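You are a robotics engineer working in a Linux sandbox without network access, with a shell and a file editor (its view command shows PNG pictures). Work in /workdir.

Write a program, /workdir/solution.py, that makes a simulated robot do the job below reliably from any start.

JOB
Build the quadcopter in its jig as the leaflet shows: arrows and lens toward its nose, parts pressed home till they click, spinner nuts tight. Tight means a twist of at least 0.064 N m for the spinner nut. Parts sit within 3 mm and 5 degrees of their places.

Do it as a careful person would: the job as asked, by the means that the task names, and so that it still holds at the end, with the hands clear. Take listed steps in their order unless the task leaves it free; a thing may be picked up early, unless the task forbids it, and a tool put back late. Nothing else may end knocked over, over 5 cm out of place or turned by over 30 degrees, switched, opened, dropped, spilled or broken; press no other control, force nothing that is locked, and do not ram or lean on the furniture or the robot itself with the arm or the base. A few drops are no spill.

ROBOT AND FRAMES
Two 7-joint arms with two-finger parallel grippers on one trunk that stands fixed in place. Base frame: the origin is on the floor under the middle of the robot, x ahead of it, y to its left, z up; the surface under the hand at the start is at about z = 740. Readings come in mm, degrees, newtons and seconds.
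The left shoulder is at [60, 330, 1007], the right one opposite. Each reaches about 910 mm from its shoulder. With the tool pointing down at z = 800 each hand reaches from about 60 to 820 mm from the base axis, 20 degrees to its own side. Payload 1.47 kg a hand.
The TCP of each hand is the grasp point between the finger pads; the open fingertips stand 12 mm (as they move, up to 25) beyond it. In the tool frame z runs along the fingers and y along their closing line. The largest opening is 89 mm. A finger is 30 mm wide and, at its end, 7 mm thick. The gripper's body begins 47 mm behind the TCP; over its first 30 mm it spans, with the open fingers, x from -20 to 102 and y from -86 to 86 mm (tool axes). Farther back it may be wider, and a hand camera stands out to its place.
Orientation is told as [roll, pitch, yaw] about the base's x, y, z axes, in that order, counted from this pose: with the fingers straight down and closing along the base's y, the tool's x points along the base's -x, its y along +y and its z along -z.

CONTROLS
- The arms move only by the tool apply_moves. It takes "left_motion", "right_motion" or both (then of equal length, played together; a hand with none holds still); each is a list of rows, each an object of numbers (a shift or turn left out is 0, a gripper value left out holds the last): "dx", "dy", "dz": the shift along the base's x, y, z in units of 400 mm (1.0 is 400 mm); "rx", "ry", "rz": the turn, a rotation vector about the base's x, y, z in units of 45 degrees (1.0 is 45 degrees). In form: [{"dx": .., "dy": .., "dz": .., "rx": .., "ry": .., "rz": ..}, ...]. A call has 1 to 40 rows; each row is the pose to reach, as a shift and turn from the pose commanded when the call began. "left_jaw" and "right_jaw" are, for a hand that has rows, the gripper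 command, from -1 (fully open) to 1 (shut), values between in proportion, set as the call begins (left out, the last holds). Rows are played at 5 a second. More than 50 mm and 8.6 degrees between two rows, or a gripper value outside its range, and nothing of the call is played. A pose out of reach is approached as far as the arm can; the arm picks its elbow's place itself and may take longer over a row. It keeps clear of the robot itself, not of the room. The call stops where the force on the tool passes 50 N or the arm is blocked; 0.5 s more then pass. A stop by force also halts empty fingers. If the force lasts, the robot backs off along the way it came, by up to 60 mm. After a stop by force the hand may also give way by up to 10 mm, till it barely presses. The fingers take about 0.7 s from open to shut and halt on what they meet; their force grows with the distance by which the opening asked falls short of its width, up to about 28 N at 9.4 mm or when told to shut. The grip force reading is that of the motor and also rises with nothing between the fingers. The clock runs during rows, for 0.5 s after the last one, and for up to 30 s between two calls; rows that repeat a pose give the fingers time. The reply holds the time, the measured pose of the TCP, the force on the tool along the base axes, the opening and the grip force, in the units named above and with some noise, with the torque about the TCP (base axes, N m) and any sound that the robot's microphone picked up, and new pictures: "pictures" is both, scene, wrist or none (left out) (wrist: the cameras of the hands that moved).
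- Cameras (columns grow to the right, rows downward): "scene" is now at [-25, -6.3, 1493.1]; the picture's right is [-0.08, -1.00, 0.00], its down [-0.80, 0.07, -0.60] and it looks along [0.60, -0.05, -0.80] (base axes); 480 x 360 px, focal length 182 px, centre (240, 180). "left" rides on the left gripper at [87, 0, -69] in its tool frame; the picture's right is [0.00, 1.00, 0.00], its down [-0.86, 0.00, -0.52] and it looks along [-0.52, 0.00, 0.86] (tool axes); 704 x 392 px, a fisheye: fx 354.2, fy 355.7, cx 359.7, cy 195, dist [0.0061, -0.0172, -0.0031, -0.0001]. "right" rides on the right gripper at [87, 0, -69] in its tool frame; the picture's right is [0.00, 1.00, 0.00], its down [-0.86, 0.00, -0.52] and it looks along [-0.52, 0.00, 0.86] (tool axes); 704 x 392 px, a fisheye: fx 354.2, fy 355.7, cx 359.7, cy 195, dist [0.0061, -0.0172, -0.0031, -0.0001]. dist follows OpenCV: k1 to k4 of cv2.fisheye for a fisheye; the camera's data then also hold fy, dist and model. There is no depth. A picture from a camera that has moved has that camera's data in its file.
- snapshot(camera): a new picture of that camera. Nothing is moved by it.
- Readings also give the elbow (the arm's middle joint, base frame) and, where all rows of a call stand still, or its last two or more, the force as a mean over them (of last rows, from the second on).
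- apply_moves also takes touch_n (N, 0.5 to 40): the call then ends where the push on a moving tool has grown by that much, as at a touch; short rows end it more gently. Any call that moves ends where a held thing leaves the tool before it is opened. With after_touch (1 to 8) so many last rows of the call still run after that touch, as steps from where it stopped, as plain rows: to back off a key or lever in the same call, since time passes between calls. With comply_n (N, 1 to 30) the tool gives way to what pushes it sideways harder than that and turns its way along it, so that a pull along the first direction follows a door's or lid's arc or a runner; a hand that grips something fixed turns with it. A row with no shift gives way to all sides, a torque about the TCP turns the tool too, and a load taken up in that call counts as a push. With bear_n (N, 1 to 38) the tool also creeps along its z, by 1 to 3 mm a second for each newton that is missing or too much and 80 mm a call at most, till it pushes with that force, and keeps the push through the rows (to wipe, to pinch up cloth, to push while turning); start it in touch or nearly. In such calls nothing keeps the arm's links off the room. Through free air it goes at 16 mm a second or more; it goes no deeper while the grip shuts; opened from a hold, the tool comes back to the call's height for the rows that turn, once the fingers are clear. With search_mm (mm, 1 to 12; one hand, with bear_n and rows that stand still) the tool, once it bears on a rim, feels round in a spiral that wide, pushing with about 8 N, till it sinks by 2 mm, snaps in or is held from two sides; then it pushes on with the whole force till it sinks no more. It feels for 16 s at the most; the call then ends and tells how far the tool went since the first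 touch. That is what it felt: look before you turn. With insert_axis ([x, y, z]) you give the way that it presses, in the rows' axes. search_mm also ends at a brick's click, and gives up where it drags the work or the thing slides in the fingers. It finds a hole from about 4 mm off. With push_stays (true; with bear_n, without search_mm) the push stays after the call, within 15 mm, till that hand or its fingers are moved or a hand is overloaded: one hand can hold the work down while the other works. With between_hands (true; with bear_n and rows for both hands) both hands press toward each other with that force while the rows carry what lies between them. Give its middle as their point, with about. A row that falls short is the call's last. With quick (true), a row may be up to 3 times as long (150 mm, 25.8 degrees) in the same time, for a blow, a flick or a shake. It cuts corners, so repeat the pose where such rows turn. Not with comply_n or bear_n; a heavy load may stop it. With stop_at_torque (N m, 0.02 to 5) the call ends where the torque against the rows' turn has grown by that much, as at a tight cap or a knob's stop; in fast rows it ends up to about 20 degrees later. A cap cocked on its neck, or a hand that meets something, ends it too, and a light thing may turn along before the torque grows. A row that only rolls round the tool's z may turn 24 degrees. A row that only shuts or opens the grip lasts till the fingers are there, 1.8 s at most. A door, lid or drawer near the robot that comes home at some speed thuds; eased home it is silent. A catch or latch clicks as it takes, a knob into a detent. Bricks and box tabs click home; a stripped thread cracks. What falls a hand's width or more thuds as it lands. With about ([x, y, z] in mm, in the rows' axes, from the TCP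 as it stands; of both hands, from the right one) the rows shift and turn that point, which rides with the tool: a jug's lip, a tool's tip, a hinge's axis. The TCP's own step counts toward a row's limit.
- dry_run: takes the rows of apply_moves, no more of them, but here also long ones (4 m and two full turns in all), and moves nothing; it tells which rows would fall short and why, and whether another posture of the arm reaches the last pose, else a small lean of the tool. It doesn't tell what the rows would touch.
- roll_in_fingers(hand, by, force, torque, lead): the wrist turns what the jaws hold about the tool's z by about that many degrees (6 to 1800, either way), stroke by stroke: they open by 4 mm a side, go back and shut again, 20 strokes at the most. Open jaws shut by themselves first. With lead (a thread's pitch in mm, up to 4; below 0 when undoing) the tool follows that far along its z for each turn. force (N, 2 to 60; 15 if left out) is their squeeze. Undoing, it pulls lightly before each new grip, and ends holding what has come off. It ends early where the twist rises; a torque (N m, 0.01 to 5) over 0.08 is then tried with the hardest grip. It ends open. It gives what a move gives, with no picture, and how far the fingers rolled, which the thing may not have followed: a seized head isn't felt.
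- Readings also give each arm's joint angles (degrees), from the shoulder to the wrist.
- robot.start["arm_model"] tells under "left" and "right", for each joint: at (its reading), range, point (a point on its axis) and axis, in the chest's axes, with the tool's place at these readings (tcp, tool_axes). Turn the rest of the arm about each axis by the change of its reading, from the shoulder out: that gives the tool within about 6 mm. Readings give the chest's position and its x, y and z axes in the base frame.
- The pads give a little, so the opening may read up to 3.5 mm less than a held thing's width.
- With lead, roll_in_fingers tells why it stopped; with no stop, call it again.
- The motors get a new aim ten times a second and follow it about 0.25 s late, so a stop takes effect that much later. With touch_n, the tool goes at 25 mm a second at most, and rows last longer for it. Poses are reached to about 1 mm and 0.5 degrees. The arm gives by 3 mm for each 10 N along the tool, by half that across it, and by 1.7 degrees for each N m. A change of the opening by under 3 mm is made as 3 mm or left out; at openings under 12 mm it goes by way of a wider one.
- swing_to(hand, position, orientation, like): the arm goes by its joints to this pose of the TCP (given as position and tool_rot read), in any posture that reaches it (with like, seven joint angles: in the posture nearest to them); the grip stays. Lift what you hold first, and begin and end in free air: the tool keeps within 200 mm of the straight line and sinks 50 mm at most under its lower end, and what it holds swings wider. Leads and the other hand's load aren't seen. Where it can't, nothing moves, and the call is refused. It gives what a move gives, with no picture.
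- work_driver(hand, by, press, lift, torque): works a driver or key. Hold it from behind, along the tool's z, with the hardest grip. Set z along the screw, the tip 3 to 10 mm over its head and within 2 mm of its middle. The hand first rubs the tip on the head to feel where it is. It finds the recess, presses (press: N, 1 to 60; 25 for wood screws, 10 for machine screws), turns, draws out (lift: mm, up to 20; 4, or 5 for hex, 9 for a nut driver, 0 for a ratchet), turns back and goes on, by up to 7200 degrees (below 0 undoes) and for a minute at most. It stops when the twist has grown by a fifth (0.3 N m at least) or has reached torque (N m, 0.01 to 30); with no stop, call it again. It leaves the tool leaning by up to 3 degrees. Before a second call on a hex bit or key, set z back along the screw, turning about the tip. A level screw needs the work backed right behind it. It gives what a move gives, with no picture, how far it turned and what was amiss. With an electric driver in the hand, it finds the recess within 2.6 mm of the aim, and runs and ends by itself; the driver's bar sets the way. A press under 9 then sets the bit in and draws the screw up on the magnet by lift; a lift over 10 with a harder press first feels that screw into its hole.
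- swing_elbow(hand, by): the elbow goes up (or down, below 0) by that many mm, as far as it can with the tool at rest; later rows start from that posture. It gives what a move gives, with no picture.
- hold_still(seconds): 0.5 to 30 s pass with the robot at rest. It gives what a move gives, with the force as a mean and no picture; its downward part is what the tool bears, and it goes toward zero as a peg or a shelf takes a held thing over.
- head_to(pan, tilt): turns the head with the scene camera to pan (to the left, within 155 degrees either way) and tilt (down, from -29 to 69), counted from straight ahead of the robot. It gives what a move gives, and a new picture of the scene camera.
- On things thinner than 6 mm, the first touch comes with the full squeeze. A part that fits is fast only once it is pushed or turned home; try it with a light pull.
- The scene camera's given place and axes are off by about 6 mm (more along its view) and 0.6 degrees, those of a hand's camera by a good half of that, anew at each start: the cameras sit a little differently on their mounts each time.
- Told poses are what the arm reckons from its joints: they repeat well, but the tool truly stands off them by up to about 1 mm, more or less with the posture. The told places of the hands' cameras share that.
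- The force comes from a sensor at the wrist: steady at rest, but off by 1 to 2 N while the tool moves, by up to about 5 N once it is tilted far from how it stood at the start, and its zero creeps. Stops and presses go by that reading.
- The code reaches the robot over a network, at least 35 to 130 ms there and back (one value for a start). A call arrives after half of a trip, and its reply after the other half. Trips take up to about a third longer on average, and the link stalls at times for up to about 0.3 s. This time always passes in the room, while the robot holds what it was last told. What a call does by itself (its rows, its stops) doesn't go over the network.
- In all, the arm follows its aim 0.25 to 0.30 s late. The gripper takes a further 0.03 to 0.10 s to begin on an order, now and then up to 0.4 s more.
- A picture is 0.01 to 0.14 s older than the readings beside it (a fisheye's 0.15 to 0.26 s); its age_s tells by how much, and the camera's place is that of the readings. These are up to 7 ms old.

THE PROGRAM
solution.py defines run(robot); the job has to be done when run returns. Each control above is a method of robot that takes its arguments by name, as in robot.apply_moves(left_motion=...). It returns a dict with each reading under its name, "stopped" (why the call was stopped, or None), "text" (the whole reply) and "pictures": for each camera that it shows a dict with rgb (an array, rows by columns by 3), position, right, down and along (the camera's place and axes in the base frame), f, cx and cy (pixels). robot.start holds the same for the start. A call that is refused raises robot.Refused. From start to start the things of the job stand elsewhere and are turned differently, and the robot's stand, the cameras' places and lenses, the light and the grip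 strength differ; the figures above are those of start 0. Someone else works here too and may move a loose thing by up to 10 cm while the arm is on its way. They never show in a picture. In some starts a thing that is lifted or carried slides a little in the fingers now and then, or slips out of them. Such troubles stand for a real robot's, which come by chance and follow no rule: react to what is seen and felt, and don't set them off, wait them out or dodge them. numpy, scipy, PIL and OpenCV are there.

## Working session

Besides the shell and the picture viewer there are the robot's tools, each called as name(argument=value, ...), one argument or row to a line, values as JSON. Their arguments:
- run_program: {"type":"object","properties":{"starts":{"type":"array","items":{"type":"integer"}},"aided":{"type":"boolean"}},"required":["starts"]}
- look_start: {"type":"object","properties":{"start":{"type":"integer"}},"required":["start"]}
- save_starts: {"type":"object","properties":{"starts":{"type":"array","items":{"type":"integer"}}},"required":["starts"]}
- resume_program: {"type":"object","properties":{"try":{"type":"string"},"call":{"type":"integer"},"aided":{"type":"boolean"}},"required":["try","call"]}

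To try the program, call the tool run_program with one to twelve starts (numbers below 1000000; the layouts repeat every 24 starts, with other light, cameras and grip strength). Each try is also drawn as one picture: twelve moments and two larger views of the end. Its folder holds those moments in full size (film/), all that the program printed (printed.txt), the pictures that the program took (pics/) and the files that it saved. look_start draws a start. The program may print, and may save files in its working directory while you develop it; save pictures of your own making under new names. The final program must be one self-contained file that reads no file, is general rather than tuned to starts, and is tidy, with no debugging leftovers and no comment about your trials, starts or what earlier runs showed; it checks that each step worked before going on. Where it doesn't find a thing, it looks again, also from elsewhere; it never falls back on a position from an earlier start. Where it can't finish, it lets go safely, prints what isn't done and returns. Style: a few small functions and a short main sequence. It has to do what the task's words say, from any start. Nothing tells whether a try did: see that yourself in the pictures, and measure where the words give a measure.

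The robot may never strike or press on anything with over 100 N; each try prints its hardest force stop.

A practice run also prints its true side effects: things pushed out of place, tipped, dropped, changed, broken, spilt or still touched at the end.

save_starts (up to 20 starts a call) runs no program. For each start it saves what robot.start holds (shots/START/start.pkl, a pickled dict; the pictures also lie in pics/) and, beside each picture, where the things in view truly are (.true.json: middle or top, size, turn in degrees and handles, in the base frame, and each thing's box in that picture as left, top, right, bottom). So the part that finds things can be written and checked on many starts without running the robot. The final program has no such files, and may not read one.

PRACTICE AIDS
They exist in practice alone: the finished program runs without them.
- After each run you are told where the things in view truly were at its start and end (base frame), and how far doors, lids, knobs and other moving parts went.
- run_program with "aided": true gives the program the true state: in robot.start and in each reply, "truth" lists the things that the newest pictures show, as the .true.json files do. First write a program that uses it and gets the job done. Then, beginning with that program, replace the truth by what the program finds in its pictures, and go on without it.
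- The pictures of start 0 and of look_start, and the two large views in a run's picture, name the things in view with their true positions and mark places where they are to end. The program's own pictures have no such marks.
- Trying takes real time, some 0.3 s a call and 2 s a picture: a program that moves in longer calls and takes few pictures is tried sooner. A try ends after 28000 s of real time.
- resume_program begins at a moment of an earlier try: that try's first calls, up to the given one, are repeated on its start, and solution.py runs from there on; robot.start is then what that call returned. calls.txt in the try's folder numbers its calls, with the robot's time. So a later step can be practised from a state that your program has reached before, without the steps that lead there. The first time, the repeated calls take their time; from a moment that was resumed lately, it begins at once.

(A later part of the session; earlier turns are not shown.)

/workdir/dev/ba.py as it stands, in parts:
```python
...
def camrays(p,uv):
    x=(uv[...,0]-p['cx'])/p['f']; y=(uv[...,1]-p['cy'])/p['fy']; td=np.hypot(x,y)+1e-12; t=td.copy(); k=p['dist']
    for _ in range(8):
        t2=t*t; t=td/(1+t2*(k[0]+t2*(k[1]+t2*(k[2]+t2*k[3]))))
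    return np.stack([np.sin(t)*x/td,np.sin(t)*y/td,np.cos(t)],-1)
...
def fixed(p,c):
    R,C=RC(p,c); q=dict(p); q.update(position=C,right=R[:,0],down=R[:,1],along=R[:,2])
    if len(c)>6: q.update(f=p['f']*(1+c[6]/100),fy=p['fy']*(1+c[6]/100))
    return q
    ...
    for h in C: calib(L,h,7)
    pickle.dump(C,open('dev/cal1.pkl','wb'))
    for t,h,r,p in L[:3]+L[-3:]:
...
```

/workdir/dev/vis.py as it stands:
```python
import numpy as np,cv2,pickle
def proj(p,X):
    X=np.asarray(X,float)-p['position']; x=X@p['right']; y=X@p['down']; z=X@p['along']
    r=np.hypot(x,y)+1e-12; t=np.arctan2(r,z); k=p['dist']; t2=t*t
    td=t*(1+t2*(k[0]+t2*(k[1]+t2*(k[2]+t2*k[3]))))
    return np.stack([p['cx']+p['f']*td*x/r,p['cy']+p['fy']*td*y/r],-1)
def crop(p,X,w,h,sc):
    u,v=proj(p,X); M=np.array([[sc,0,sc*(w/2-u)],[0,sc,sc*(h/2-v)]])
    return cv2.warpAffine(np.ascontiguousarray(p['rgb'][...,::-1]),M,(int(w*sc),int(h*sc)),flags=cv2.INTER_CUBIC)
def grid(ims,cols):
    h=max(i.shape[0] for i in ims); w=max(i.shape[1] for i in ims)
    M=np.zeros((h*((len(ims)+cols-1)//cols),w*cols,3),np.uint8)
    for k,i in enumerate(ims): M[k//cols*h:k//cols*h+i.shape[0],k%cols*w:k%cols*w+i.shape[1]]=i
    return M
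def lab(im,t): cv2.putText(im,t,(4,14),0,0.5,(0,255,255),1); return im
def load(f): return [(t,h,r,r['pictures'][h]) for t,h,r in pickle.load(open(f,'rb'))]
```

View /workdir/v/a.png

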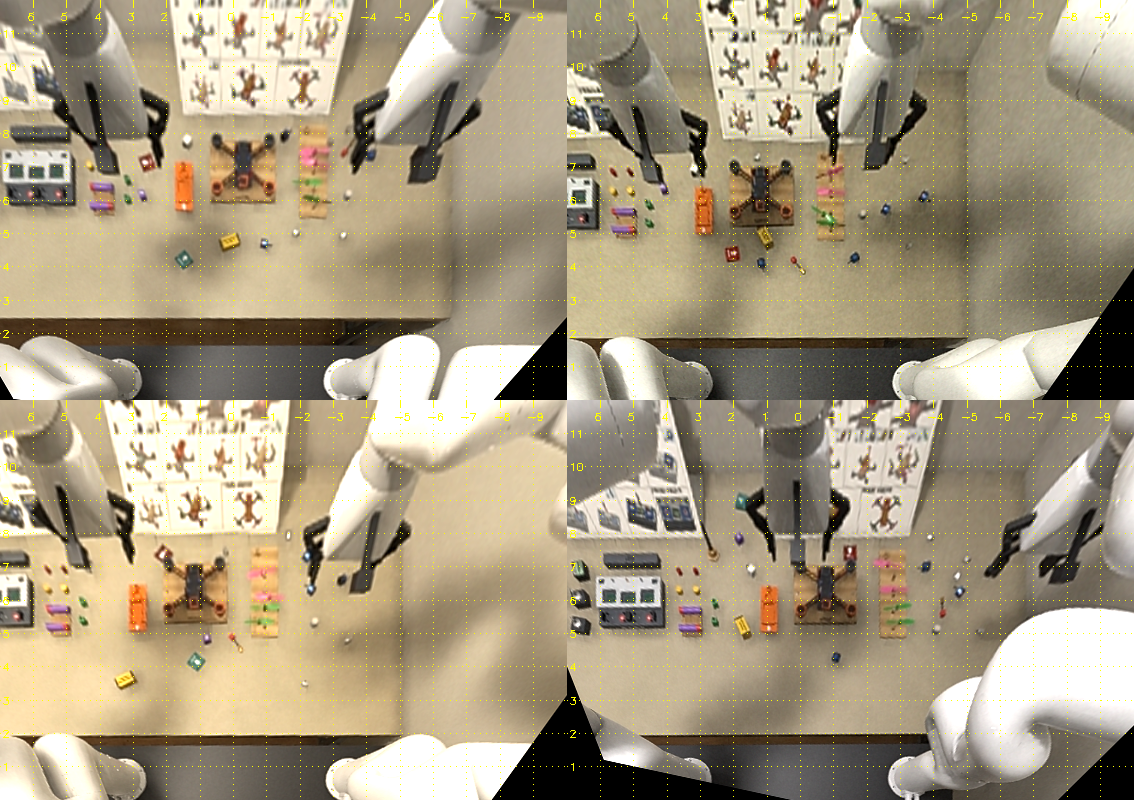

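```bash
cd /workdir && python3 - <<'E'
import sys; sys.path.insert(0,'dev')
from ba import *
L=load('runs/005_start1/ex1.pkl'); D={h+t:p for t,h,r,p in L}
A,B=D['leftjig_-90'],D['rightjig_180']
pts={'cupFL':((484,121),(565,468)),'cupRL':((975,118),(521,32)),'cupFR':((549,540),(1014,468)),'cupRR':((910,540),(1101,64)),
'pbFL':((677,315),(755,327)),'pbRL':((783,315),(758,224)),'pbFR':((680,403),(863,327)),'pbRR':((779,403),(874,224)),
'ptFL':((675,343),(758,363)),'ptRR':((784,436),(889,247)),
'stFL':((608,335),(738,420)),'stRL':((852,335),(740,181)),'stFR':((621,457),(886,420)),'stRR':((839,457),(918,187)),
'spFL':((604,348),(740,437)),'spRR':((843,472),(927,196)),
'plFL':((518,284),(720,460)),'plRL':((943,282),(724,34)),'plFR':((535,422),(873,460)),'plRR':((925,422),(920,44)),
'fpFL':((522,330),(763,468)),'fpRL':((606,330),(763,399)),'fpFR':((531,399),(838,468)),'fpRR':((606,399),(845,399)),
'rpFL':((848,330),(776,147)),'rpRL':((937,330),(778,40)),'rpFR':((848,399),(868,149)),'rpRR':((930,399),(874,42)),'screwL':((729,68),(526,254)),'screwR':((729,523),(1060,263))}
cl=np.array([-1.98,-3.98,-2.2,0.05,-0.735,0.01])
def tri(cr):
    a,b=fixed(A,cl),fixed(B,cr); out={}
    for k,(u,v) in pts.items():
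        M=np.zeros((3,3));y=np.zeros(3);E=[]
        for p,w in((a,u),(b,v)):
            r=camrays(p,(np.array(w)-0.5)/2)@np.stack([p['right'],p['down'],p['along']]); Q=np.eye(3)-np.outer(r,r); M+=Q;y+=Q@p['position'];E.append((Q,p['position']))
        X=np.linalg.solve(M,y); out[k]=(X,E[0][0]@(X-E[0][1]))
    return out
cr=least_squares(lambda c:np.r_[np.concatenate([e for X,e in tri(c).values()]),c[:3]*0.1,c[3:]*1],np.zeros(6)).x; print(cr)
o=tri(cr); c=np.mean([o[k][0] for k in o if k[:3]=='cup'],0); print(c); c[2]=740
for k,(X,e) in o.items(): print(k,(X-c).round(1),np.linalg.norm(e).round(2))
E
```

```text
[-0.679 -1.772 10.188 -0.117 -0.037 -0.21 ]
[664.171 -34.695 754.255]
cupFL [-68.7  77.4  14.3] 0.32
cupRL [69.  77.7 14.4] 0.11
cupFR [-68.9 -77.5  13.7] 0.33
cupRR [ 68.6 -77.6  14.7] 0.54
pbFL [-15.8  15.9  14.9] 0.09
pbRL [15.9 16.2 16.1] 0.16
pbFR [-16.1 -16.2  13.2] 0.13
pbRR [ 16.  -16.1  13.7] 0.05
ptFL [-15.5  16.4  35.6] 0.67
ptRR [ 16.3 -16.2  32.7] 0.22
stFL [-33.   20.8  37.6] 0.22
stRL [33.3 21.5 38.9] 0.38
stFR [-32.9 -20.5  37.2] 0.06
stRR [ 33.2 -21.   36.7] 0.01
spFL [-33.1  20.5  45.2] 0.03
spRR [ 33.3 -21.   44.4] 0.18
plFL [-65.   25.9  12.7] 0.21
plRL [66.2 25.7 10.5] 0.0
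plFR [-67.1 -26.   10.1] 0.05
plRR [ 66.6 -25.   12.3] 0.27
fpFL [-64.5  12.1  17.2] 0.45
fpRL [-37.2  13.1  19.5] 0.12
fpFR [-65.  -12.7  17. ] 0.14
fpRR [-39.7 -12.8  15.9] 0.39
rpFL [36.6 11.6 15.5] 0.5
rpRL [64.9 12.  15.8] 0.37
rpFR [ 37.9 -12.   17.9] 0.07
rpRR [ 65.7 -12.2  17.2] 0.46
screwL [-0.1 87.  -4.7] 0.09
screwR [ -0.3 -87.2  -8.1] 0.16
```

```bash
mkdir -p /workdir/src && cd /workdir && cat > src/10_geometry.py <<'E'
"""Builds the quadcopter in its jig, step by step as its leaflet shows.

Parts are found by fitting their shapes to the pictures of the hand cameras. Each one is picked up,
set down and taken again until it is upright and within reach, then fitted, pressed home and checked.
Lengths are in mm and angles in degrees. A pose is a 4 x 4 matrix.
"""
from collections import namedtuple
from functools import lru_cache
from itertools import product

import cv2
import numpy as np
from scipy import ndimage
from scipy.spatial import ConvexHull
from scipy.spatial.transform import Rotation

TABLE = 740.0
UP = np.array([0.0, 0.0, 1.0])


# ---------------------------------------------------------------- poses

def unit(v):
    return v / (np.linalg.norm(v, axis=-1, keepdims=True) + 1e-12)


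def shift(x=0.0, y=0.0, z=0.0):
    pose = np.eye(4)
    pose[:3, 3] = x, y, z
    return pose


def turn(x=0.0, y=0.0, z=0.0):
    """The pose that turns by this rotation vector."""
    pose = np.eye(4)
    pose[:3, :3] = Rotation.from_rotvec([x, y, z], degrees=True).as_matrix()
    return pose


def inverse(pose):
    return np.linalg.inv(pose)


def carry(pose, points):
    return np.asarray(points) @ pose[:3, :3].T + pose[:3, 3]


def turn_between(a, b):
    """The rotation vector, in base axes, that takes pose a to pose b."""
    return Rotation.from_matrix(b[:3, :3] @ a[:3, :3].T).as_rotvec(degrees=True)


def angle(u, v):
    return np.degrees(np.arccos(np.clip(unit(u) @ unit(v), -1, 1)))


def distance(a, b):
    return np.linalg.norm(a[:3, 3] - b[:3, 3])


def heading(v):
    return np.degrees(np.arctan2(v[1], v[0]))


DOWN = turn(y=180)


def pose_of(position, orientation):
    pose = shift(*position)
    pose[:3, :3] = Rotation.from_euler("xyz", orientation, degrees=True).as_matrix()
    return pose @ DOWN


def orientation_of(pose):
    return Rotation.from_matrix((pose @ DOWN)[:3, :3]).as_euler("xyz", degrees=True)

E
cat > src/20_shapes.py <<'E'

# ---------------------------------------------------------------- shapes

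def box(x, y, z):
    """The corners of a box. Each argument is a span, or a size that is centred on zero."""
    return np.array(list(product(*[(-s / 2, s / 2) if np.isscalar(s) else s for s in (x, y, z)])), float)


def circle(radius, z, x=0.0, y=0.0, sides=24):
    a = np.arange(sides) * 2 * np.pi / sides
    return np.c_[x + radius * np.cos(a), y + radius * np.sin(a), np.full(sides, z)]


def lathe(*profile, x=0.0, y=0.0, sides=24):
    """The corners of a round body, from pairs of radius and height."""
    return np.vstack([circle(radius, z, x, y, sides) for radius, z in profile])


def rod(radius, z0, z1, x=0.0, y=0.0, sides=24):
    return lathe((radius, z0), (radius, z1), x=x, y=y, sides=sides)


def rectangle(x, y, z):
    return box(x, y, (z, z))[[0, 2, 6, 4]]


def along(a, b, pitch):
    n = max(1, round(np.linalg.norm(b - a) / pitch))
    return a + (b - a) * ((np.arange(n) + 0.5) / n)[:, None]


class Solid:
    """A convex body of one colour."""

    def __init__(self, colour, corners):
        self.colour, self.hull = colour, ConvexHull(corners)
        self.corners = corners[self.hull.vertices]
        self.planes = np.unique(self.hull.equations.round(6), axis=0)
        self.middle = (corners.min(0) + corners.max(0)) / 2
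        self.radius = np.linalg.norm(corners - self.middle, axis=1).max()

    def edges(self):
        """Each edge as its two ends and the normals of its two faces."""
        hull = self.hull
        for i, (corners, others) in enumerate(zip(hull.simplices, hull.neighbors)):
            for k, j in enumerate(others):
                n, m = hull.equations[i, :3], hull.equations[j, :3]
                if j > i and n @ m < 0.9999:
                    yield *hull.points[np.delete(corners, k)], n, m

    def skin(self, pitch):
        """Points spread evenly over the surface, and their normals."""
        a, b, c = self.hull.points[self.hull.simplices].transpose(1, 0, 2)
        area = np.cumsum(np.linalg.norm(np.cross(b - a, c - a), axis=1) / 2)
        k = np.arange(max(8, int(area[-1] / pitch ** 2))) + 0.5
        face = np.searchsorted(area, k / len(k) * area[-1])
        u, v = np.sqrt(k * 0.7549 % 1)[:, None], (k * 0.5698 % 1)[:, None]
        return a[face] * (1 - u) + b[face] * u * (1 - v) + c[face] * u * v, self.hull.equations[face, :3]

    def hides(self, eye, points):
        """Which of the points lie behind or within this body, seen from the eye."""
        ray = points - eye
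        to = self.middle - eye
        share = np.clip(ray @ to / (ray * ray).sum(1), 0, 1)
        near = np.flatnonzero(((ray * share[:, None] - to) ** 2).sum(1) < self.radius ** 2)
        hidden = np.zeros(len(points), bool)
        if len(near):
            start = self.planes[:, :3] @ eye + self.planes[:, 3] + 0.1
            rate = ray[near] @ self.planes[:, :3].T + 1e-9
            cut = -start / rate
            hidden[near] = np.where(rate < 0, cut, 0).max(1) < np.minimum(np.where(rate > 0, cut, 1).min(1), 1)
        return hidden

    def depth(self, points):
        """How far within this body the points lie; below zero outside it."""
        return -(points @ self.planes[:, :3].T + self.planes[:, 3]).max(1)


class Shape:
    """Convex bodies and closed lines drawn on them, sampled to be compared with pictures."""

    def __init__(self, solids, lines=(), pitch=1.2):
        self.solids = [Solid(*solid) for solid in solids]
        edges = [edge for solid in self.solids for edge in solid.edges()]
        for line, normal in lines:
            edges += [(a, b, normal, normal) for a, b in zip(line, np.roll(line, -1, 0))]
        rows = np.array([np.r_[p, unit(b - a), n, m] for a, b, n, m in edges for p in along(a, b, pitch)])
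        self.points, self.tangents, self.face_a, self.face_b = np.split(rows, 4, axis=1)
        bend = (self.face_a * self.face_b).sum(1)
        self.sharp = (bend < 0.6) | (bend > 0.99995)
        skins = [solid.skin(1.5 * pitch) for solid in self.solids]
        skin, normals = (np.vstack(column) for column in zip(*skins))
        colours = np.repeat([solid.colour for solid in self.solids], [len(s[0]) for s in skins])
        bare = np.max([solid.depth(skin + 0.2 * normals) for solid in self.solids], 0) < 0
        self.skin, self.normals, self.colours = skin[bare], normals[bare], colours[bare]
        self.corners = np.vstack([solid.corners for solid in self.solids])
        self.middle = (self.corners.min(0) + self.corners.max(0)) / 2
        self.radius = np.linalg.norm(self.corners - self.middle, axis=1).max()

    def hides(self, pose, eye, points):
        back = inverse(pose)
        eye, points = carry(back, eye), carry(back, points)
        return np.any([solid.hides(eye, points) for solid in self.solids], 0)

    def outline(self, pose, eye):
        """The points and tangents, in the shape's own axes, of the edges that show from the eye."""
        sight = unit(carry(inverse(pose), eye) - self.points)
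        a, b = (sight * self.face_a).sum(1), (sight * self.face_b).sum(1)
        shows = (a * b < 0) | (self.sharp & (a > 0.15) & (b > 0.15))
        shows[shows] = ~self.hides(pose, eye, carry(pose, self.points[shows]))
        return self.points[shows], self.tangents[shows]

    def faces(self, pose, eye):
        """Which points of the skin show from the eye."""
        shows = (unit(carry(inverse(pose), eye) - self.skin) * self.normals).sum(1) > 0.25
        shows[shows] = ~self.hides(pose, eye, carry(pose, self.skin[shows]))
        return shows

E
cat > dev/meas.py <<'E'
"""dev: multi-view fit of parametric shapes and camera mounts"""
import sys,pickle; sys.path.insert(0,'dev')
exec(open('src/10_geometry.py').read()); exec(open('src/20_shapes.py').read())
from vis import grid,lab,load
np.set_printoptions(precision=2,suppress=True,linewidth=200)
class V:
    def __init__(s,p,mount=np.eye(4)):
        s.p=p; s.told=np.eye(4); s.told[:3,:3]=Rotation.from_matrix(np.c_[p['right'],p['down'],p['along']]).as_matrix(); s.told[:3,3]=p['position']
        s.img=cv2.GaussianBlur(p['rgb'].astype('f'),(0,0),0.6); s.set(mount)
    def set(s,m): s.cam=s.told@m; s.eye=s.cam[:3,3]
    def project(s,X):
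        p=s.p; x,y,z=np.moveaxis((X-s.eye)@s.cam[:3,:3],-1,0); r=np.hypot(x,y)+1e-9; t=np.arctan2(r,z); k=p['dist']; t2=t*t
        t=t*(1+t2*(k[0]+t2*(k[1]+t2*(k[2]+t2*k[3]))))/r
        return np.stack([p['cx']+p['f']*t*x,p['cy']+p['fy']*t*y],-1)
    def ok(s,uv):
        u,v=uv.T; return (u>20)&(u<684)&(v>4)&(v<388)&~((v>245)&((abs(u-190)<75)|(abs(u-545)<75)))
    def find(s,X,T,sig):
        uv=s.project(X); t=unit(s.project(X+0.1*T)-uv); n=t[:,::-1]*[1,-1]; R=int(2.5*sig)+3
        o=np.arange(-R,R+0.1,0.5); G=uv[:,None,None]+n[:,None,None]*o[None,None,:,None]+t[:,None,None]*np.array([-1.5,0,1.5])[None,:,None,None]
        G=G.reshape(len(X),-1,2).astype('f'); I=cv2.remap(s.img,G,None,cv2.INTER_CUBIC).reshape(len(X),3,-1,3).mean(1)
        d=I[:,2:]-I[:,:-2]; g=np.linalg.norm(d,axis=2); o=o[1:-1]
        pk=np.zeros_like(g); pk[:,1:-1]=(g[:,1:-1]>=g[:,2:])&(g[:,1:-1]>g[:,:-2])
        st=g/(I[:,1:-1].mean(2)+20); sc=pk*st/(st+0.1)*np.exp(-o**2/2/sig**2); k=np.clip(sc.argmax(1),1,len(o)-2); i=np.arange(len(X))
        a,b,c=g[i,k-1],g[i,k],g[i,k+1]; off=o[k]+0.25*np.clip((a-c)/(a-2*b+c-1e-6),-1,1)
        return uv+n*off[:,None],n,sc[i,k]**2
def mountof(c): return shift(*c[:3])@turn(*c[3:6])
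def overlay(v,items,centre,w,h,sc):
    u,vv=v.project(np.array(centre,float)); M=np.array([[sc,0,sc*(w/2-u)],[0,sc,sc*(h/2-vv)]])
    im=np.ascontiguousarray(v.p['rgb'][...,::-1]); im=cv2.warpAffine(im,M,(int(w*sc),int(h*sc)),flags=cv2.INTER_CUBIC)
    im=np.clip(im.astype('f')*max(1,200/np.percentile(im,99.5)),0,255).astype('u1')
    for sh,pose in items:
        P,T=sh.outline(pose,v.eye)
        for q in v.project(carry(pose,P))@M[:,:2].T+M[:,2]: cv2.circle(im,(int(q[0]*16),int(q[1]*16)),10,(255,255,0),-1,cv2.LINE_AA,4)
    return im
from scipy.optimize import least_squares
def solve(obs,x0,mounts,prior=None,sigs=(6,4,3,2,1.5,1,1)):
    """obs: list of (view, hand, f(x)->(P,T,normal or None)); mounts: f(x,hand)->pose"""
    x=np.array(x0,float)
    for sig in sigs:
        D=[]
        for v,h,f in obs:
            v.set(mounts(x,h)); P,T,*m=f(x,v); ok=v.ok(v.project(P))
            if m: ok&=m[0]
            if ok.sum()<3: continue
            D.append((v,h,f,ok,*v.find(P[ok],T[ok],sig)))
        def res(y):
            out=[]
            for v,h,f,ok,q,n,w in D:
                v.set(mounts(y,h)); out.append(((v.project(f(y,v)[0][ok])-q)*n).sum(1)*np.sqrt(w))
            if prior: out.append(prior(y))
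            return np.concatenate(out)
        r=least_squares(res,x,loss='cauchy',f_scale=sig*0.4,max_nfev=6,diff_step=None); x=r.x
    for v,h,f in obs: v.set(mounts(x,h))
    return x,np.median(abs(r.fun))
def loop(pts,n=None):
    P=[];T=[]
    for a,b in zip(pts,np.roll(pts,-1,0)):
        k=n or 1; P.append(a+(b-a)*((np.arange(k)+0.5)/k)[:,None]); T.append(np.tile(unit(b-a),(k,1)))
    return np.vstack(P),np.vstack(T)
def ring(r,z,x=0,y=0,n=32):
    P=circle(r,z,x,y,n); return P,unit(np.roll(P,-1,0)-np.roll(P,1,0))
def cat(*l): return np.vstack([a[0] for a in l]),np.vstack([a[1] for a in l])
def put(pose,pt): return carry(pose,pt[0]),pt[1]@pose[:3,:3].T
E
cat > dev/m1.py <<'E'
exec(open('dev/meas.py').read())
L=load('runs/005_start1/ex1.pkl'); D={h[0]+t:V(p) for t,h,r,p in L}
# x: mountL(6), deck z, esc(3), rx(3)
x0=[0,0,0,0,0,0, 756, 691,248,-160, 593,260,-70]
def deck(x,v): return put(shift(616,140,0),loop(rectangle(134,50,x[6]),30))
def esc(x,v): return put(shift(x[7],x[8],0)@turn(z=x[9]),loop(rectangle(40,40,748),20))
def rx(x,v): return put(shift(x[10],x[11],0)@turn(z=x[12]),loop(rectangle(18,22,758),10))
obs=[(D[k],'l',deck) for k in D if k[:5]=='ldeck']+[(D[k],'l',esc) for k in D if k[:4] in('lesc','lrx_')]+[(D[k],'l',rx) for k in D if k[:4] in('lesc','lrx_')]
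x,e=solve(obs,x0,lambda x,h:mountof(x[:6]),lambda x:np.r_[x[:3]*0.1,x[3:6],(x[7:]-x0[7:])*0.5],sigs=(12,10,8,6,4,3,2,1.5,1,1)); print(x,e)
dk=Shape([('o',box(134,50,(x[6]-5,x[6])))]); b=Shape([('o',box(40,40,(0,8)))]); r=Shape([('o',box(18,22,(0,18)))])
ims=[overlay(D[k],[(dk,shift(616,140,0)),(b,shift(x[7],x[8],740)@turn(z=x[9])),(r,shift(x[10],x[11],740)@turn(z=x[12]))],c,400,220,1.7) for k,c in (('ldeck_-90',(616,140,756)),('ldeck_90',(616,140,756)),('lesc_-90',(650,248,748)),('lrx_90',(640,248,748)))]
cv2.imwrite('v/a.png',grid(ims,2))
E
python3 dev/m1.py
```

```text
[  -1.78   -0.61   -9.06   -0.21   -0.77    0.03  755.    690.54  247.71 -159.72  592.54  259.53  -70.12] 0.20490129828295184
```

View /workdir/v/a.png

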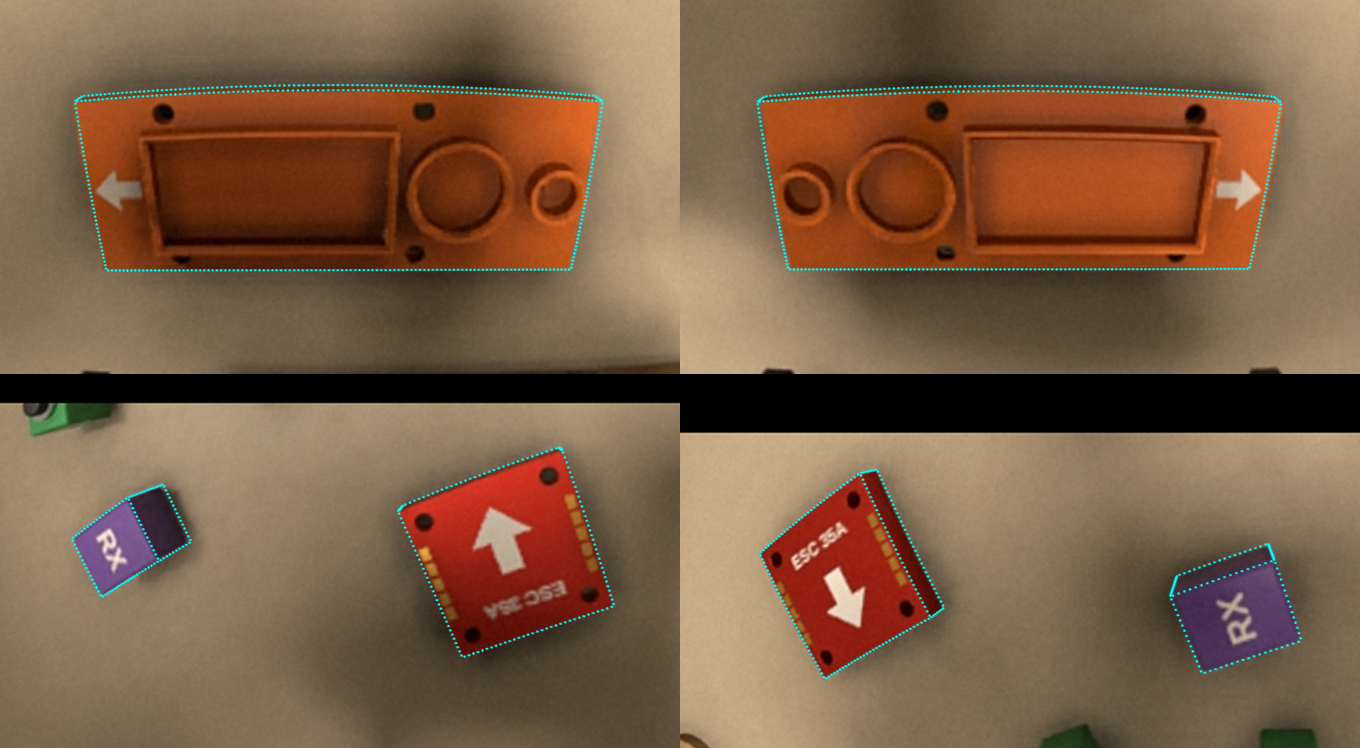

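```bash
cd /workdir && cat > dev/m2.py <<'E'
exec(open('dev/meas.py').read())
L=load('runs/005_start1/ex1.pkl'); D={h[0]+t:V(p) for t,h,r,p in L}
ML=[-1.78,-0.61,-9.06,-0.21,-0.77,0.03]
par=dict(r0=0,r1=0,r2=0,r3=0,r4=0,r5=0,jx=665,jy=-30,cx=66.5,cy=75,cro=15,cri=12.4,cz=30,wx=85,wy=92,wz=10,wxo=0,px=64,py=25,pz=26,fx0=37,fx1=63,fy=12.3,fz=32,rx0=36,rx1=63,ry=11.5,rz=32,wall=2.2,scy=84)
K=list(par); x0=np.array(list(par.values()),float)
def mk(x,which):
    p=type('P',(),dict(zip(K,x))); J=shift(p.jx,p.jy,740)@turn(z=180); S=list(product((1,-1),(1,-1)))
    c=[ring(r,p.cz,a*p.cx,b*p.cy) for a,b in S for r in(p.cro,p.cri)]
    if which>0: c+=[loop(rectangle((p.wxo-p.wx,p.wxo+p.wx),2*p.wy,p.wz),25),loop(rectangle(2*p.px,2*p.py,p.pz),20),
      loop(rectangle((p.fx0,p.fx1),2*p.fy,p.fz),8),loop(rectangle((-p.rx1,-p.rx0),2*p.ry,p.rz),8),
      loop(rectangle((p.fx0+p.wall,p.fx1-p.wall),2*(p.fy-p.wall),p.fz),8),loop(rectangle((-p.rx1+p.wall,-p.rx0-p.wall),2*(p.ry-p.wall),p.rz),8)]
    return put(J,cat(*c))
ks=[k for k in D if 'jig' in k]
mo=lambda x,h: mountof(ML if h=='l' else x[:6])
x,e=solve([(D[k],k[0],lambda x,v:mk(x,0)) for k in ks],x0,mo,lambda x:np.r_[x[:3]*0.1,x[3:6],(x[6:8]-x0[6:8])*1,(x[8:]-x0[8:])*0.5,(x[10:12]-x0[10:12])*5],sigs=(10,8,6,4,3,2,1.5))
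x,e=solve([(D[k],k[0],lambda x,v:mk(x,1)) for k in ks],x,mo,lambda x:np.r_[x[:3]*0.1,x[3:6],(x[6:]-x0[6:])*0.1],sigs=(4,3,2,2,1.5,1,1,1))
print(dict(zip(K,x.round(2).tolist())),e)
pickle.dump({'l':ML,'r':x[:6]},open('dev/cal1.pkl','wb'))
def ov(v,P,c,w,h,sc):
    im=overlay(v,[],c,w,h,sc); u,vv=v.project(np.array(c,float))
    for q in (v.project(P)-[u-w/2,vv-h/2])*sc: cv2.circle(im,(int(q[0]*16),int(q[1]*16)),14,(255,255,0),-1,cv2.LINE_AA,4)
    return im
cv2.imwrite('v/a.png',grid([ov(D[k],mk(x,1)[0],(665,-30,765),340,300,2.1) for k in('ljig_90','rjig_-90')],2))
# deck details
par=dict(bx0=-13,bx1=53,by=16.5,bz=9,bw=2.2,gx=-29.5,gro=13.5,gri=11.4,gz=9,ax=-55,aro=7,ari=4.5,az=11,hx0=-20,hx1=46,hy=20,hr=2.5)
K=list(par); x0=np.array(list(par.values()),float)
def dk(x,v):
    p=type('P',(),dict(zip(K,x))); J=shift(616,140,750)@turn(z=180)
    return put(J,cat(loop(rectangle((p.bx0,p.bx1),2*p.by,p.bz),15),loop(rectangle((p.bx0+p.bw,p.bx1-p.bw),2*(p.by-p.bw),p.bz),15),ring(p.gro,p.gz,p.gx),ring(p.gri,p.gz,p.gx),ring(p.aro,p.az,p.ax),ring(p.ari,p.az,p.ax),*[ring(p.hr,5,a,b,10) for a in(p.hx0,p.hx1) for b in(p.hy,-p.hy)]))
x,e=solve([(D[k],k[0],dk) for k in D if 'deck' in k],x0,mo,lambda x:(x-x0)*0.1,sigs=(3,2,2,1.5,1,1,1)); print(dict(zip(K,x.round(2).tolist())),e)
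cv2.imwrite('v/b.png',grid([ov(D[k],dk(x,0)[0],(616,140,755),340,150,3.5) for k in('ldeck_90',)],1))
E
python3 dev/m2.py
```

```text
{'r0': -4.84, 'r1': 4.83, 'r2': 4.32, 'r3': -0.12, 'r4': 0.21, 'r5': -0.02, 'jx': 664.65, 'jy': -30.04, 'cx': 65.7, 'cy': 73.67, 'cro': 12.22, 'cri': 12.22, 'cz': 34.34, 'wx': 86.45, 'wy': 93.96, 'wz': 11.01, 'wxo': -0.03, 'px': 63.02, 'py': 24.82, 'pz': 28.52, 'fx0': 37.12, 'fx1': 60.26, 'fy': 12.01, 'fz': 33.4, 'rx0': 36.19, 'rx1': 62.53, 'ry': 10.47, 'rz': 32.3, 'wall': 1.23, 'scy': 84.0} 0.24822956828392093
{'bx0': -13.04, 'bx1': 50.91, 'by': 15.92, 'bz': 9.32, 'bw': 1.19, 'gx': -30.23, 'gro': 13.73, 'gri': 11.27, 'gz': 9.42, 'ax': -54.98, 'aro': 6.43, 'ari': 5.06, 'az': 11.02, 'hx0': -20.34, 'hx1': 43.82, 'hy': 20.04, 'hr': 2.63} 0.21218553272185203
```

View /workdir/v/a.png

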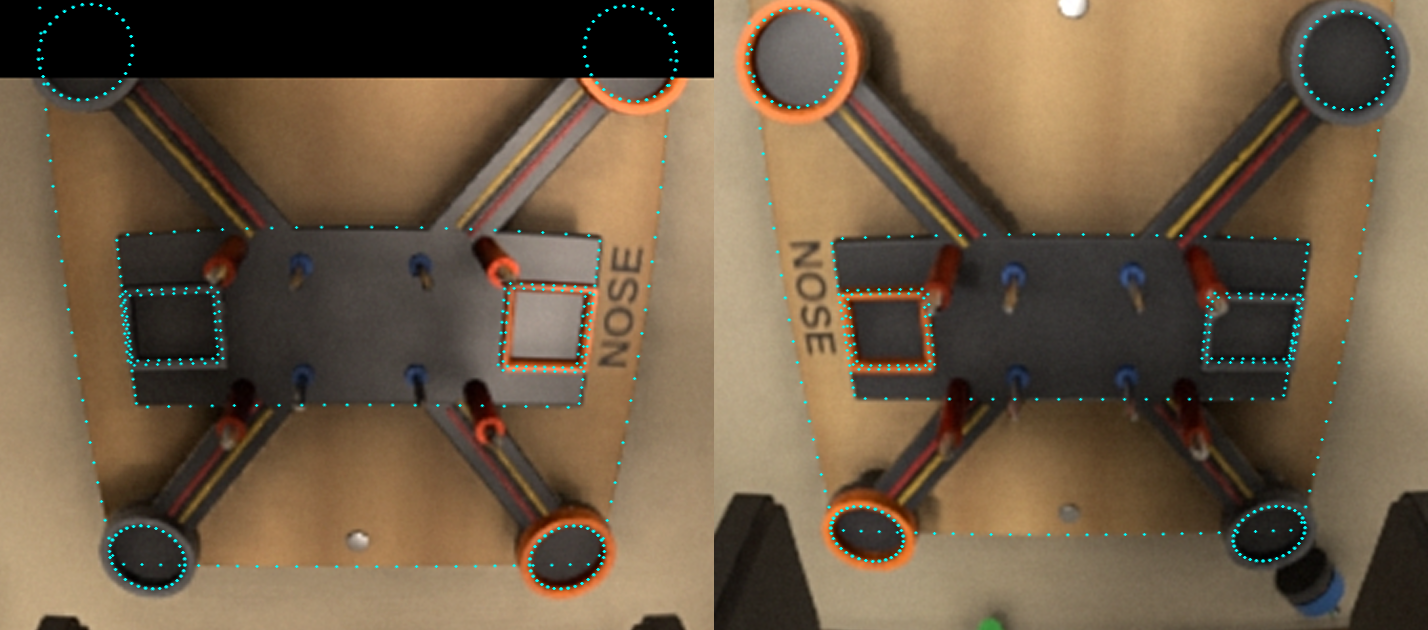

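View /workdir/v/b.png

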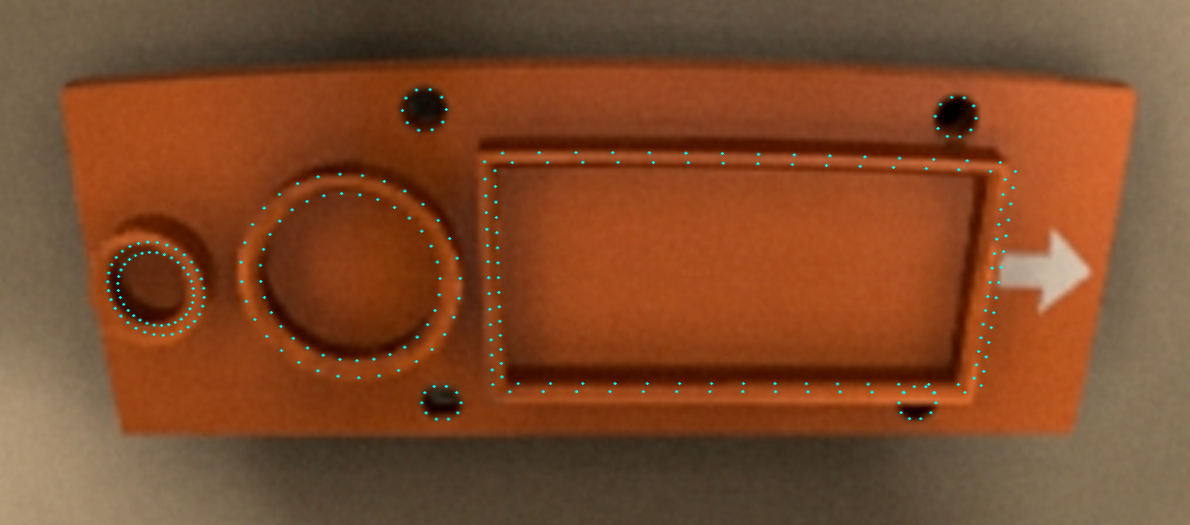

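```bash
cd /workdir && cat >> dev/meas.py <<'E'
def ortho(views,pose,xs,ys,z,res=0.2,med=False):
    X=np.arange(xs[0],xs[1],res); Y=np.arange(ys[1],ys[0],-res)
    G=carry(pose,np.stack(np.broadcast_arrays(X[None],Y[:,None],float(z)),-1)); A=[];W=[]
    for v in views:
        uv=v.project(G).astype('f'); im=cv2.remap(v.p['rgb'].astype('f'),uv,None,cv2.INTER_CUBIC); w=v.ok(uv.reshape(-1,2)).reshape(uv.shape[:2])
        if w.mean()<0.5: continue
        A.append(im*110/im[w].mean()); W.append(w[...,None])
    im=(np.array(A)*W).sum(0)/np.maximum(np.sum(W,0),1); return np.clip(im[...,::-1]*230/np.percentile(im,99.5),0,255).astype('u1')
def ticks(im,xs,ys,res,step=5):
    im=np.ascontiguousarray(im)
    for x in range(int(np.ceil(xs[0]/step))*step,int(xs[1]),step):
        c=int(round((x-xs[0])/res))
        for y in range(int(np.ceil(ys[0]/step))*step,int(ys[1]),step): r=int(round((ys[1]-y)/res)); im[max(r-1,0):r+1,max(c-1,0):c+1]=(255,255,0)
        if x%(2*step)==0: cv2.putText(im,str(x),(c-8,im.shape[0]-3),0,0.38,(0,255,255))
    for y in range(int(np.ceil(ys[0]/step))*step,int(ys[1]),step):
        if y%(2*step)==0: cv2.putText(im,str(y),(0,int((ys[1]-y)/res)+4),0,0.38,(0,255,255))
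    return im
E
cat > dev/m3.py <<'E'
exec(open('dev/meas.py').read())
L=load('runs/005_start1/ex1.pkl'); D={h[0]+t:V(p) for t,h,r,p in L}
C=pickle.load(open('dev/cal1.pkl','rb')); ML=C['l']
par=dict(r0=-4.84,r1=4.83,r2=4.32,r3=-.12,r4=.21,r5=0,jx=665,jy=-30,cx=66,cy=74,cro=15.8,cri=12.3,cz=33.8,wx=86.5,wy=94,wz=10,px=63,py=25,pz=28)
K=list(par); x0=np.array(list(par.values()),float)
def mk(x,v):
    p=type('P',(),dict(zip(K,x))); J=shift(p.jx,p.jy,740)@turn(z=180); S=list(product((1,-1),(1,-1)))
    c=[ring(r,p.cz,a*p.cx,b*p.cy) for a,b in S for r in(p.cro,p.cri)]+[loop(rectangle(2*p.wx,2*p.wy,p.wz),25),loop(rectangle(2*p.px,2*p.py,p.pz),20)]
    return put(J,cat(*c))
ks=[k for k in D if 'jig' in k]+['ldeck_-90','ldeck_180','lbat_-90']
mo=lambda x,h: mountof(ML if h=='l' else x[:6])
x,e=solve([(D[k],k[0],mk) for k in ks],x0,mo,lambda x:np.r_[(x-x0)*0.1,(x-x0)[8:10]*30],sigs=(1.5,1.5,1,1,1))
print(dict(zip(K,x.round(2).tolist())),e); C['r']=x[:6]; C['jig']=x[6:8]; pickle.dump(C,open('dev/cal1.pkl','wb'))
for k in D: D[k].set(mountof(C[k[0]]))
J=shift(x[6],x[7],740)@turn(z=180); vs=[D[k] for k in ks[:6]]
def o(vs,J,xs,ys,z,res=0.2): return lab(ticks(ortho(vs,J,xs,ys,z,res),xs,ys,res),f'z={z}')
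a=[o(vs,J,(-70,70),(-28,28),z) for z in(30,33,53,60)]
dv=[D[k] for k in D if 'deck' in k]; DK=shift(616,140,750)@turn(z=180)
a+=[o(dv,DK,(-70,70),(-28,28),z) for z in(9.5,5)]
a+=[np.hstack([o([D[k] for k in D if 'esc' in k],shift(690.54,247.71,740)@turn(z=-159.72+90),(-28,28),(-28,28),8),o(vs,J,(38,94),(46,102),33.5)])]
cv2.imwrite('v/a.png',grid(a,2))
E
python3 dev/m3.py
```

```text
{'r0': -4.5, 'r1': 4.87, 'r2': 3.72, 'r3': -0.08, 'r4': 0.12, 'r5': -0.09, 'jx': 664.5, 'jy': -30.18, 'cx': 65.99, 'cy': 74.0, 'cro': 15.59, 'cri': 12.25, 'cz': 34.1, 'wx': 87.43, 'wy': 94.66, 'wz': 9.44, 'px': 63.46, 'py': 25.03, 'pz': 27.66} 0.23949522854778196
```

View /workdir/v/a.png

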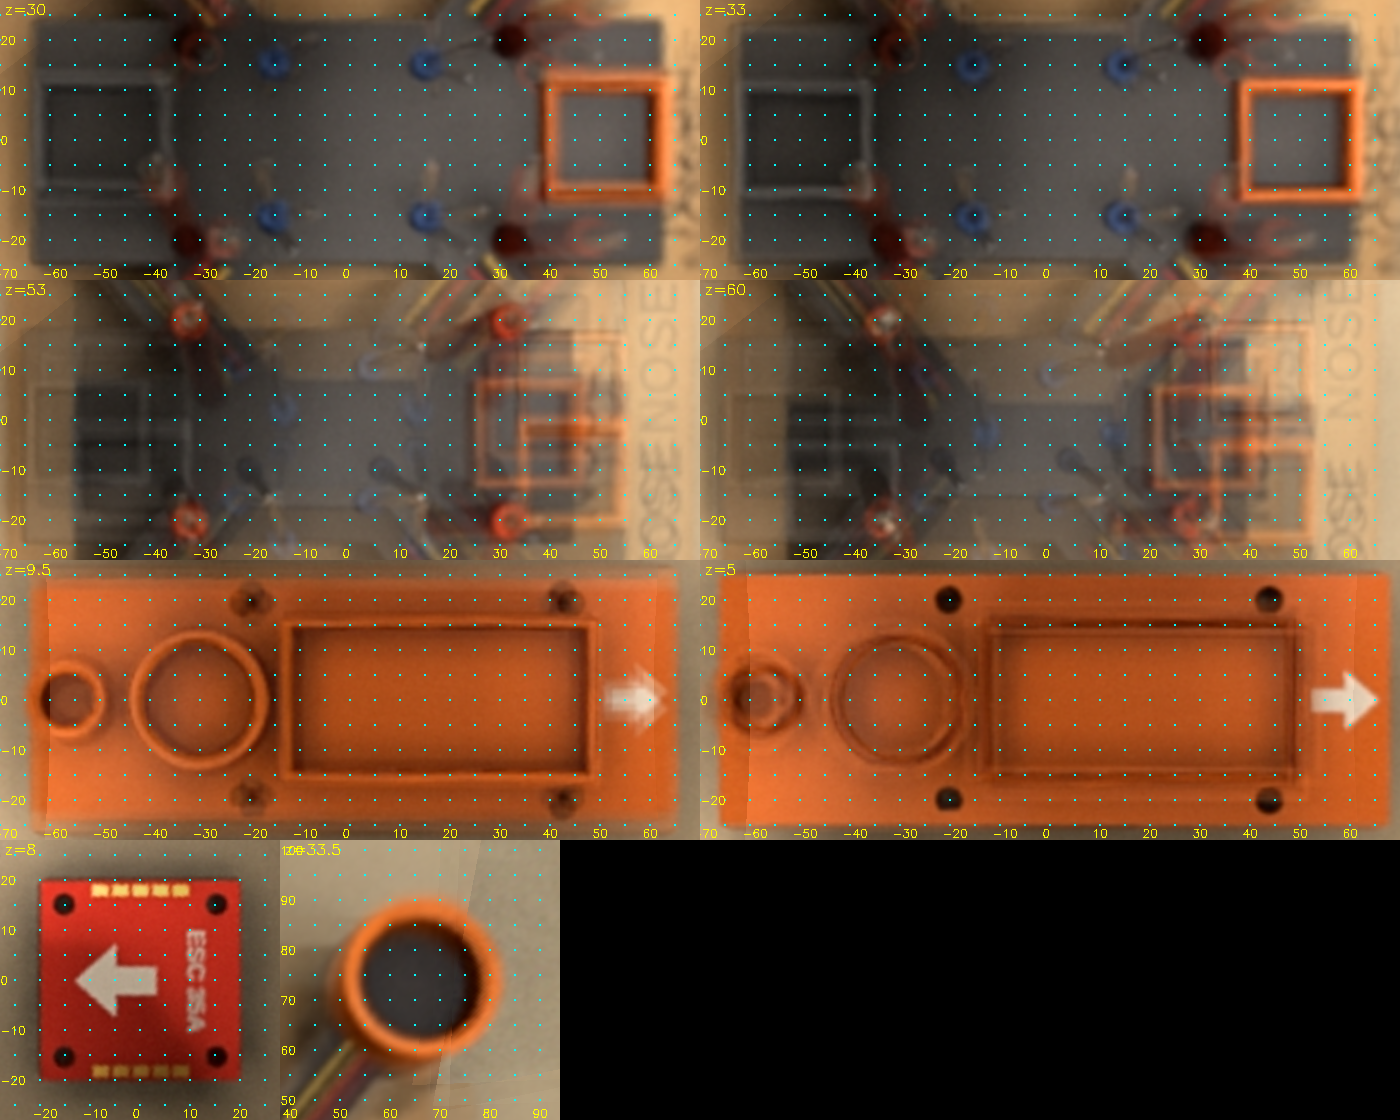

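```bash
cd /workdir && cat > dev/m4.py <<'E'
exec(open('dev/meas.py').read())
L=load('runs/005_start1/ex1.pkl'); D={h[0]+t:V(p) for t,h,r,p in L}
C=pickle.load(open('dev/cal1.pkl','rb'))
for k in D: D[k].set(mountof(C[k[0]]))
def o(ks,c,yaw,xs,ys,res=0.125):
    J=shift(*c)@turn(z=yaw); return lab(ticks(ortho([D[k] for k in ks],J,xs,ys,0,res),xs,ys,res),str(ks))
a=[o([k],(452,-98,752),166-90,(-22,22),(-16,16)) for k in('rmotor_0','rmotor_180','rmotor_90','rmotor_-90')]
a+=[o([k],(479,-322,748),-116-90,(-22,22),(-16,16)) for k in('rnut_40','rnut_130')]
a+=[o(['lcam_180','lcam_-130'],(740,131,761),-131-90,(-22,22),(-16,16)),o(['rpuck_-90','rpuck_90','rpuck_180'],(597,-333,756),0,(-22,22),(-16,16))]
b=[o([k],(733,-335,747),-103-90,(-35,35),(-12,12),0.1) for k in('rant_-90','rant_180')]
b+=[o([k],(632,-215,750),-91,(-50,50),(-12,12),1/7) for k in('rprop2_180',)]+[o(['rprop2_-90'],(579,-243,753),-102,(-50,50),(-12,12),1/7)]
b+=[o(['lbat_180'],(457,9,762),20-90,(-35,35),(-17,17),0.1),o(['lcam_180'],(740,131,750),-131-90,(-22,22),(-16,16))]
A,B=grid(a,4),grid(b,2); cv2.imwrite('v/a.png',np.vstack([A[:,:1400],B[:,:1400]]))
E
python3 dev/m4.py
```

```text
(no output)
```

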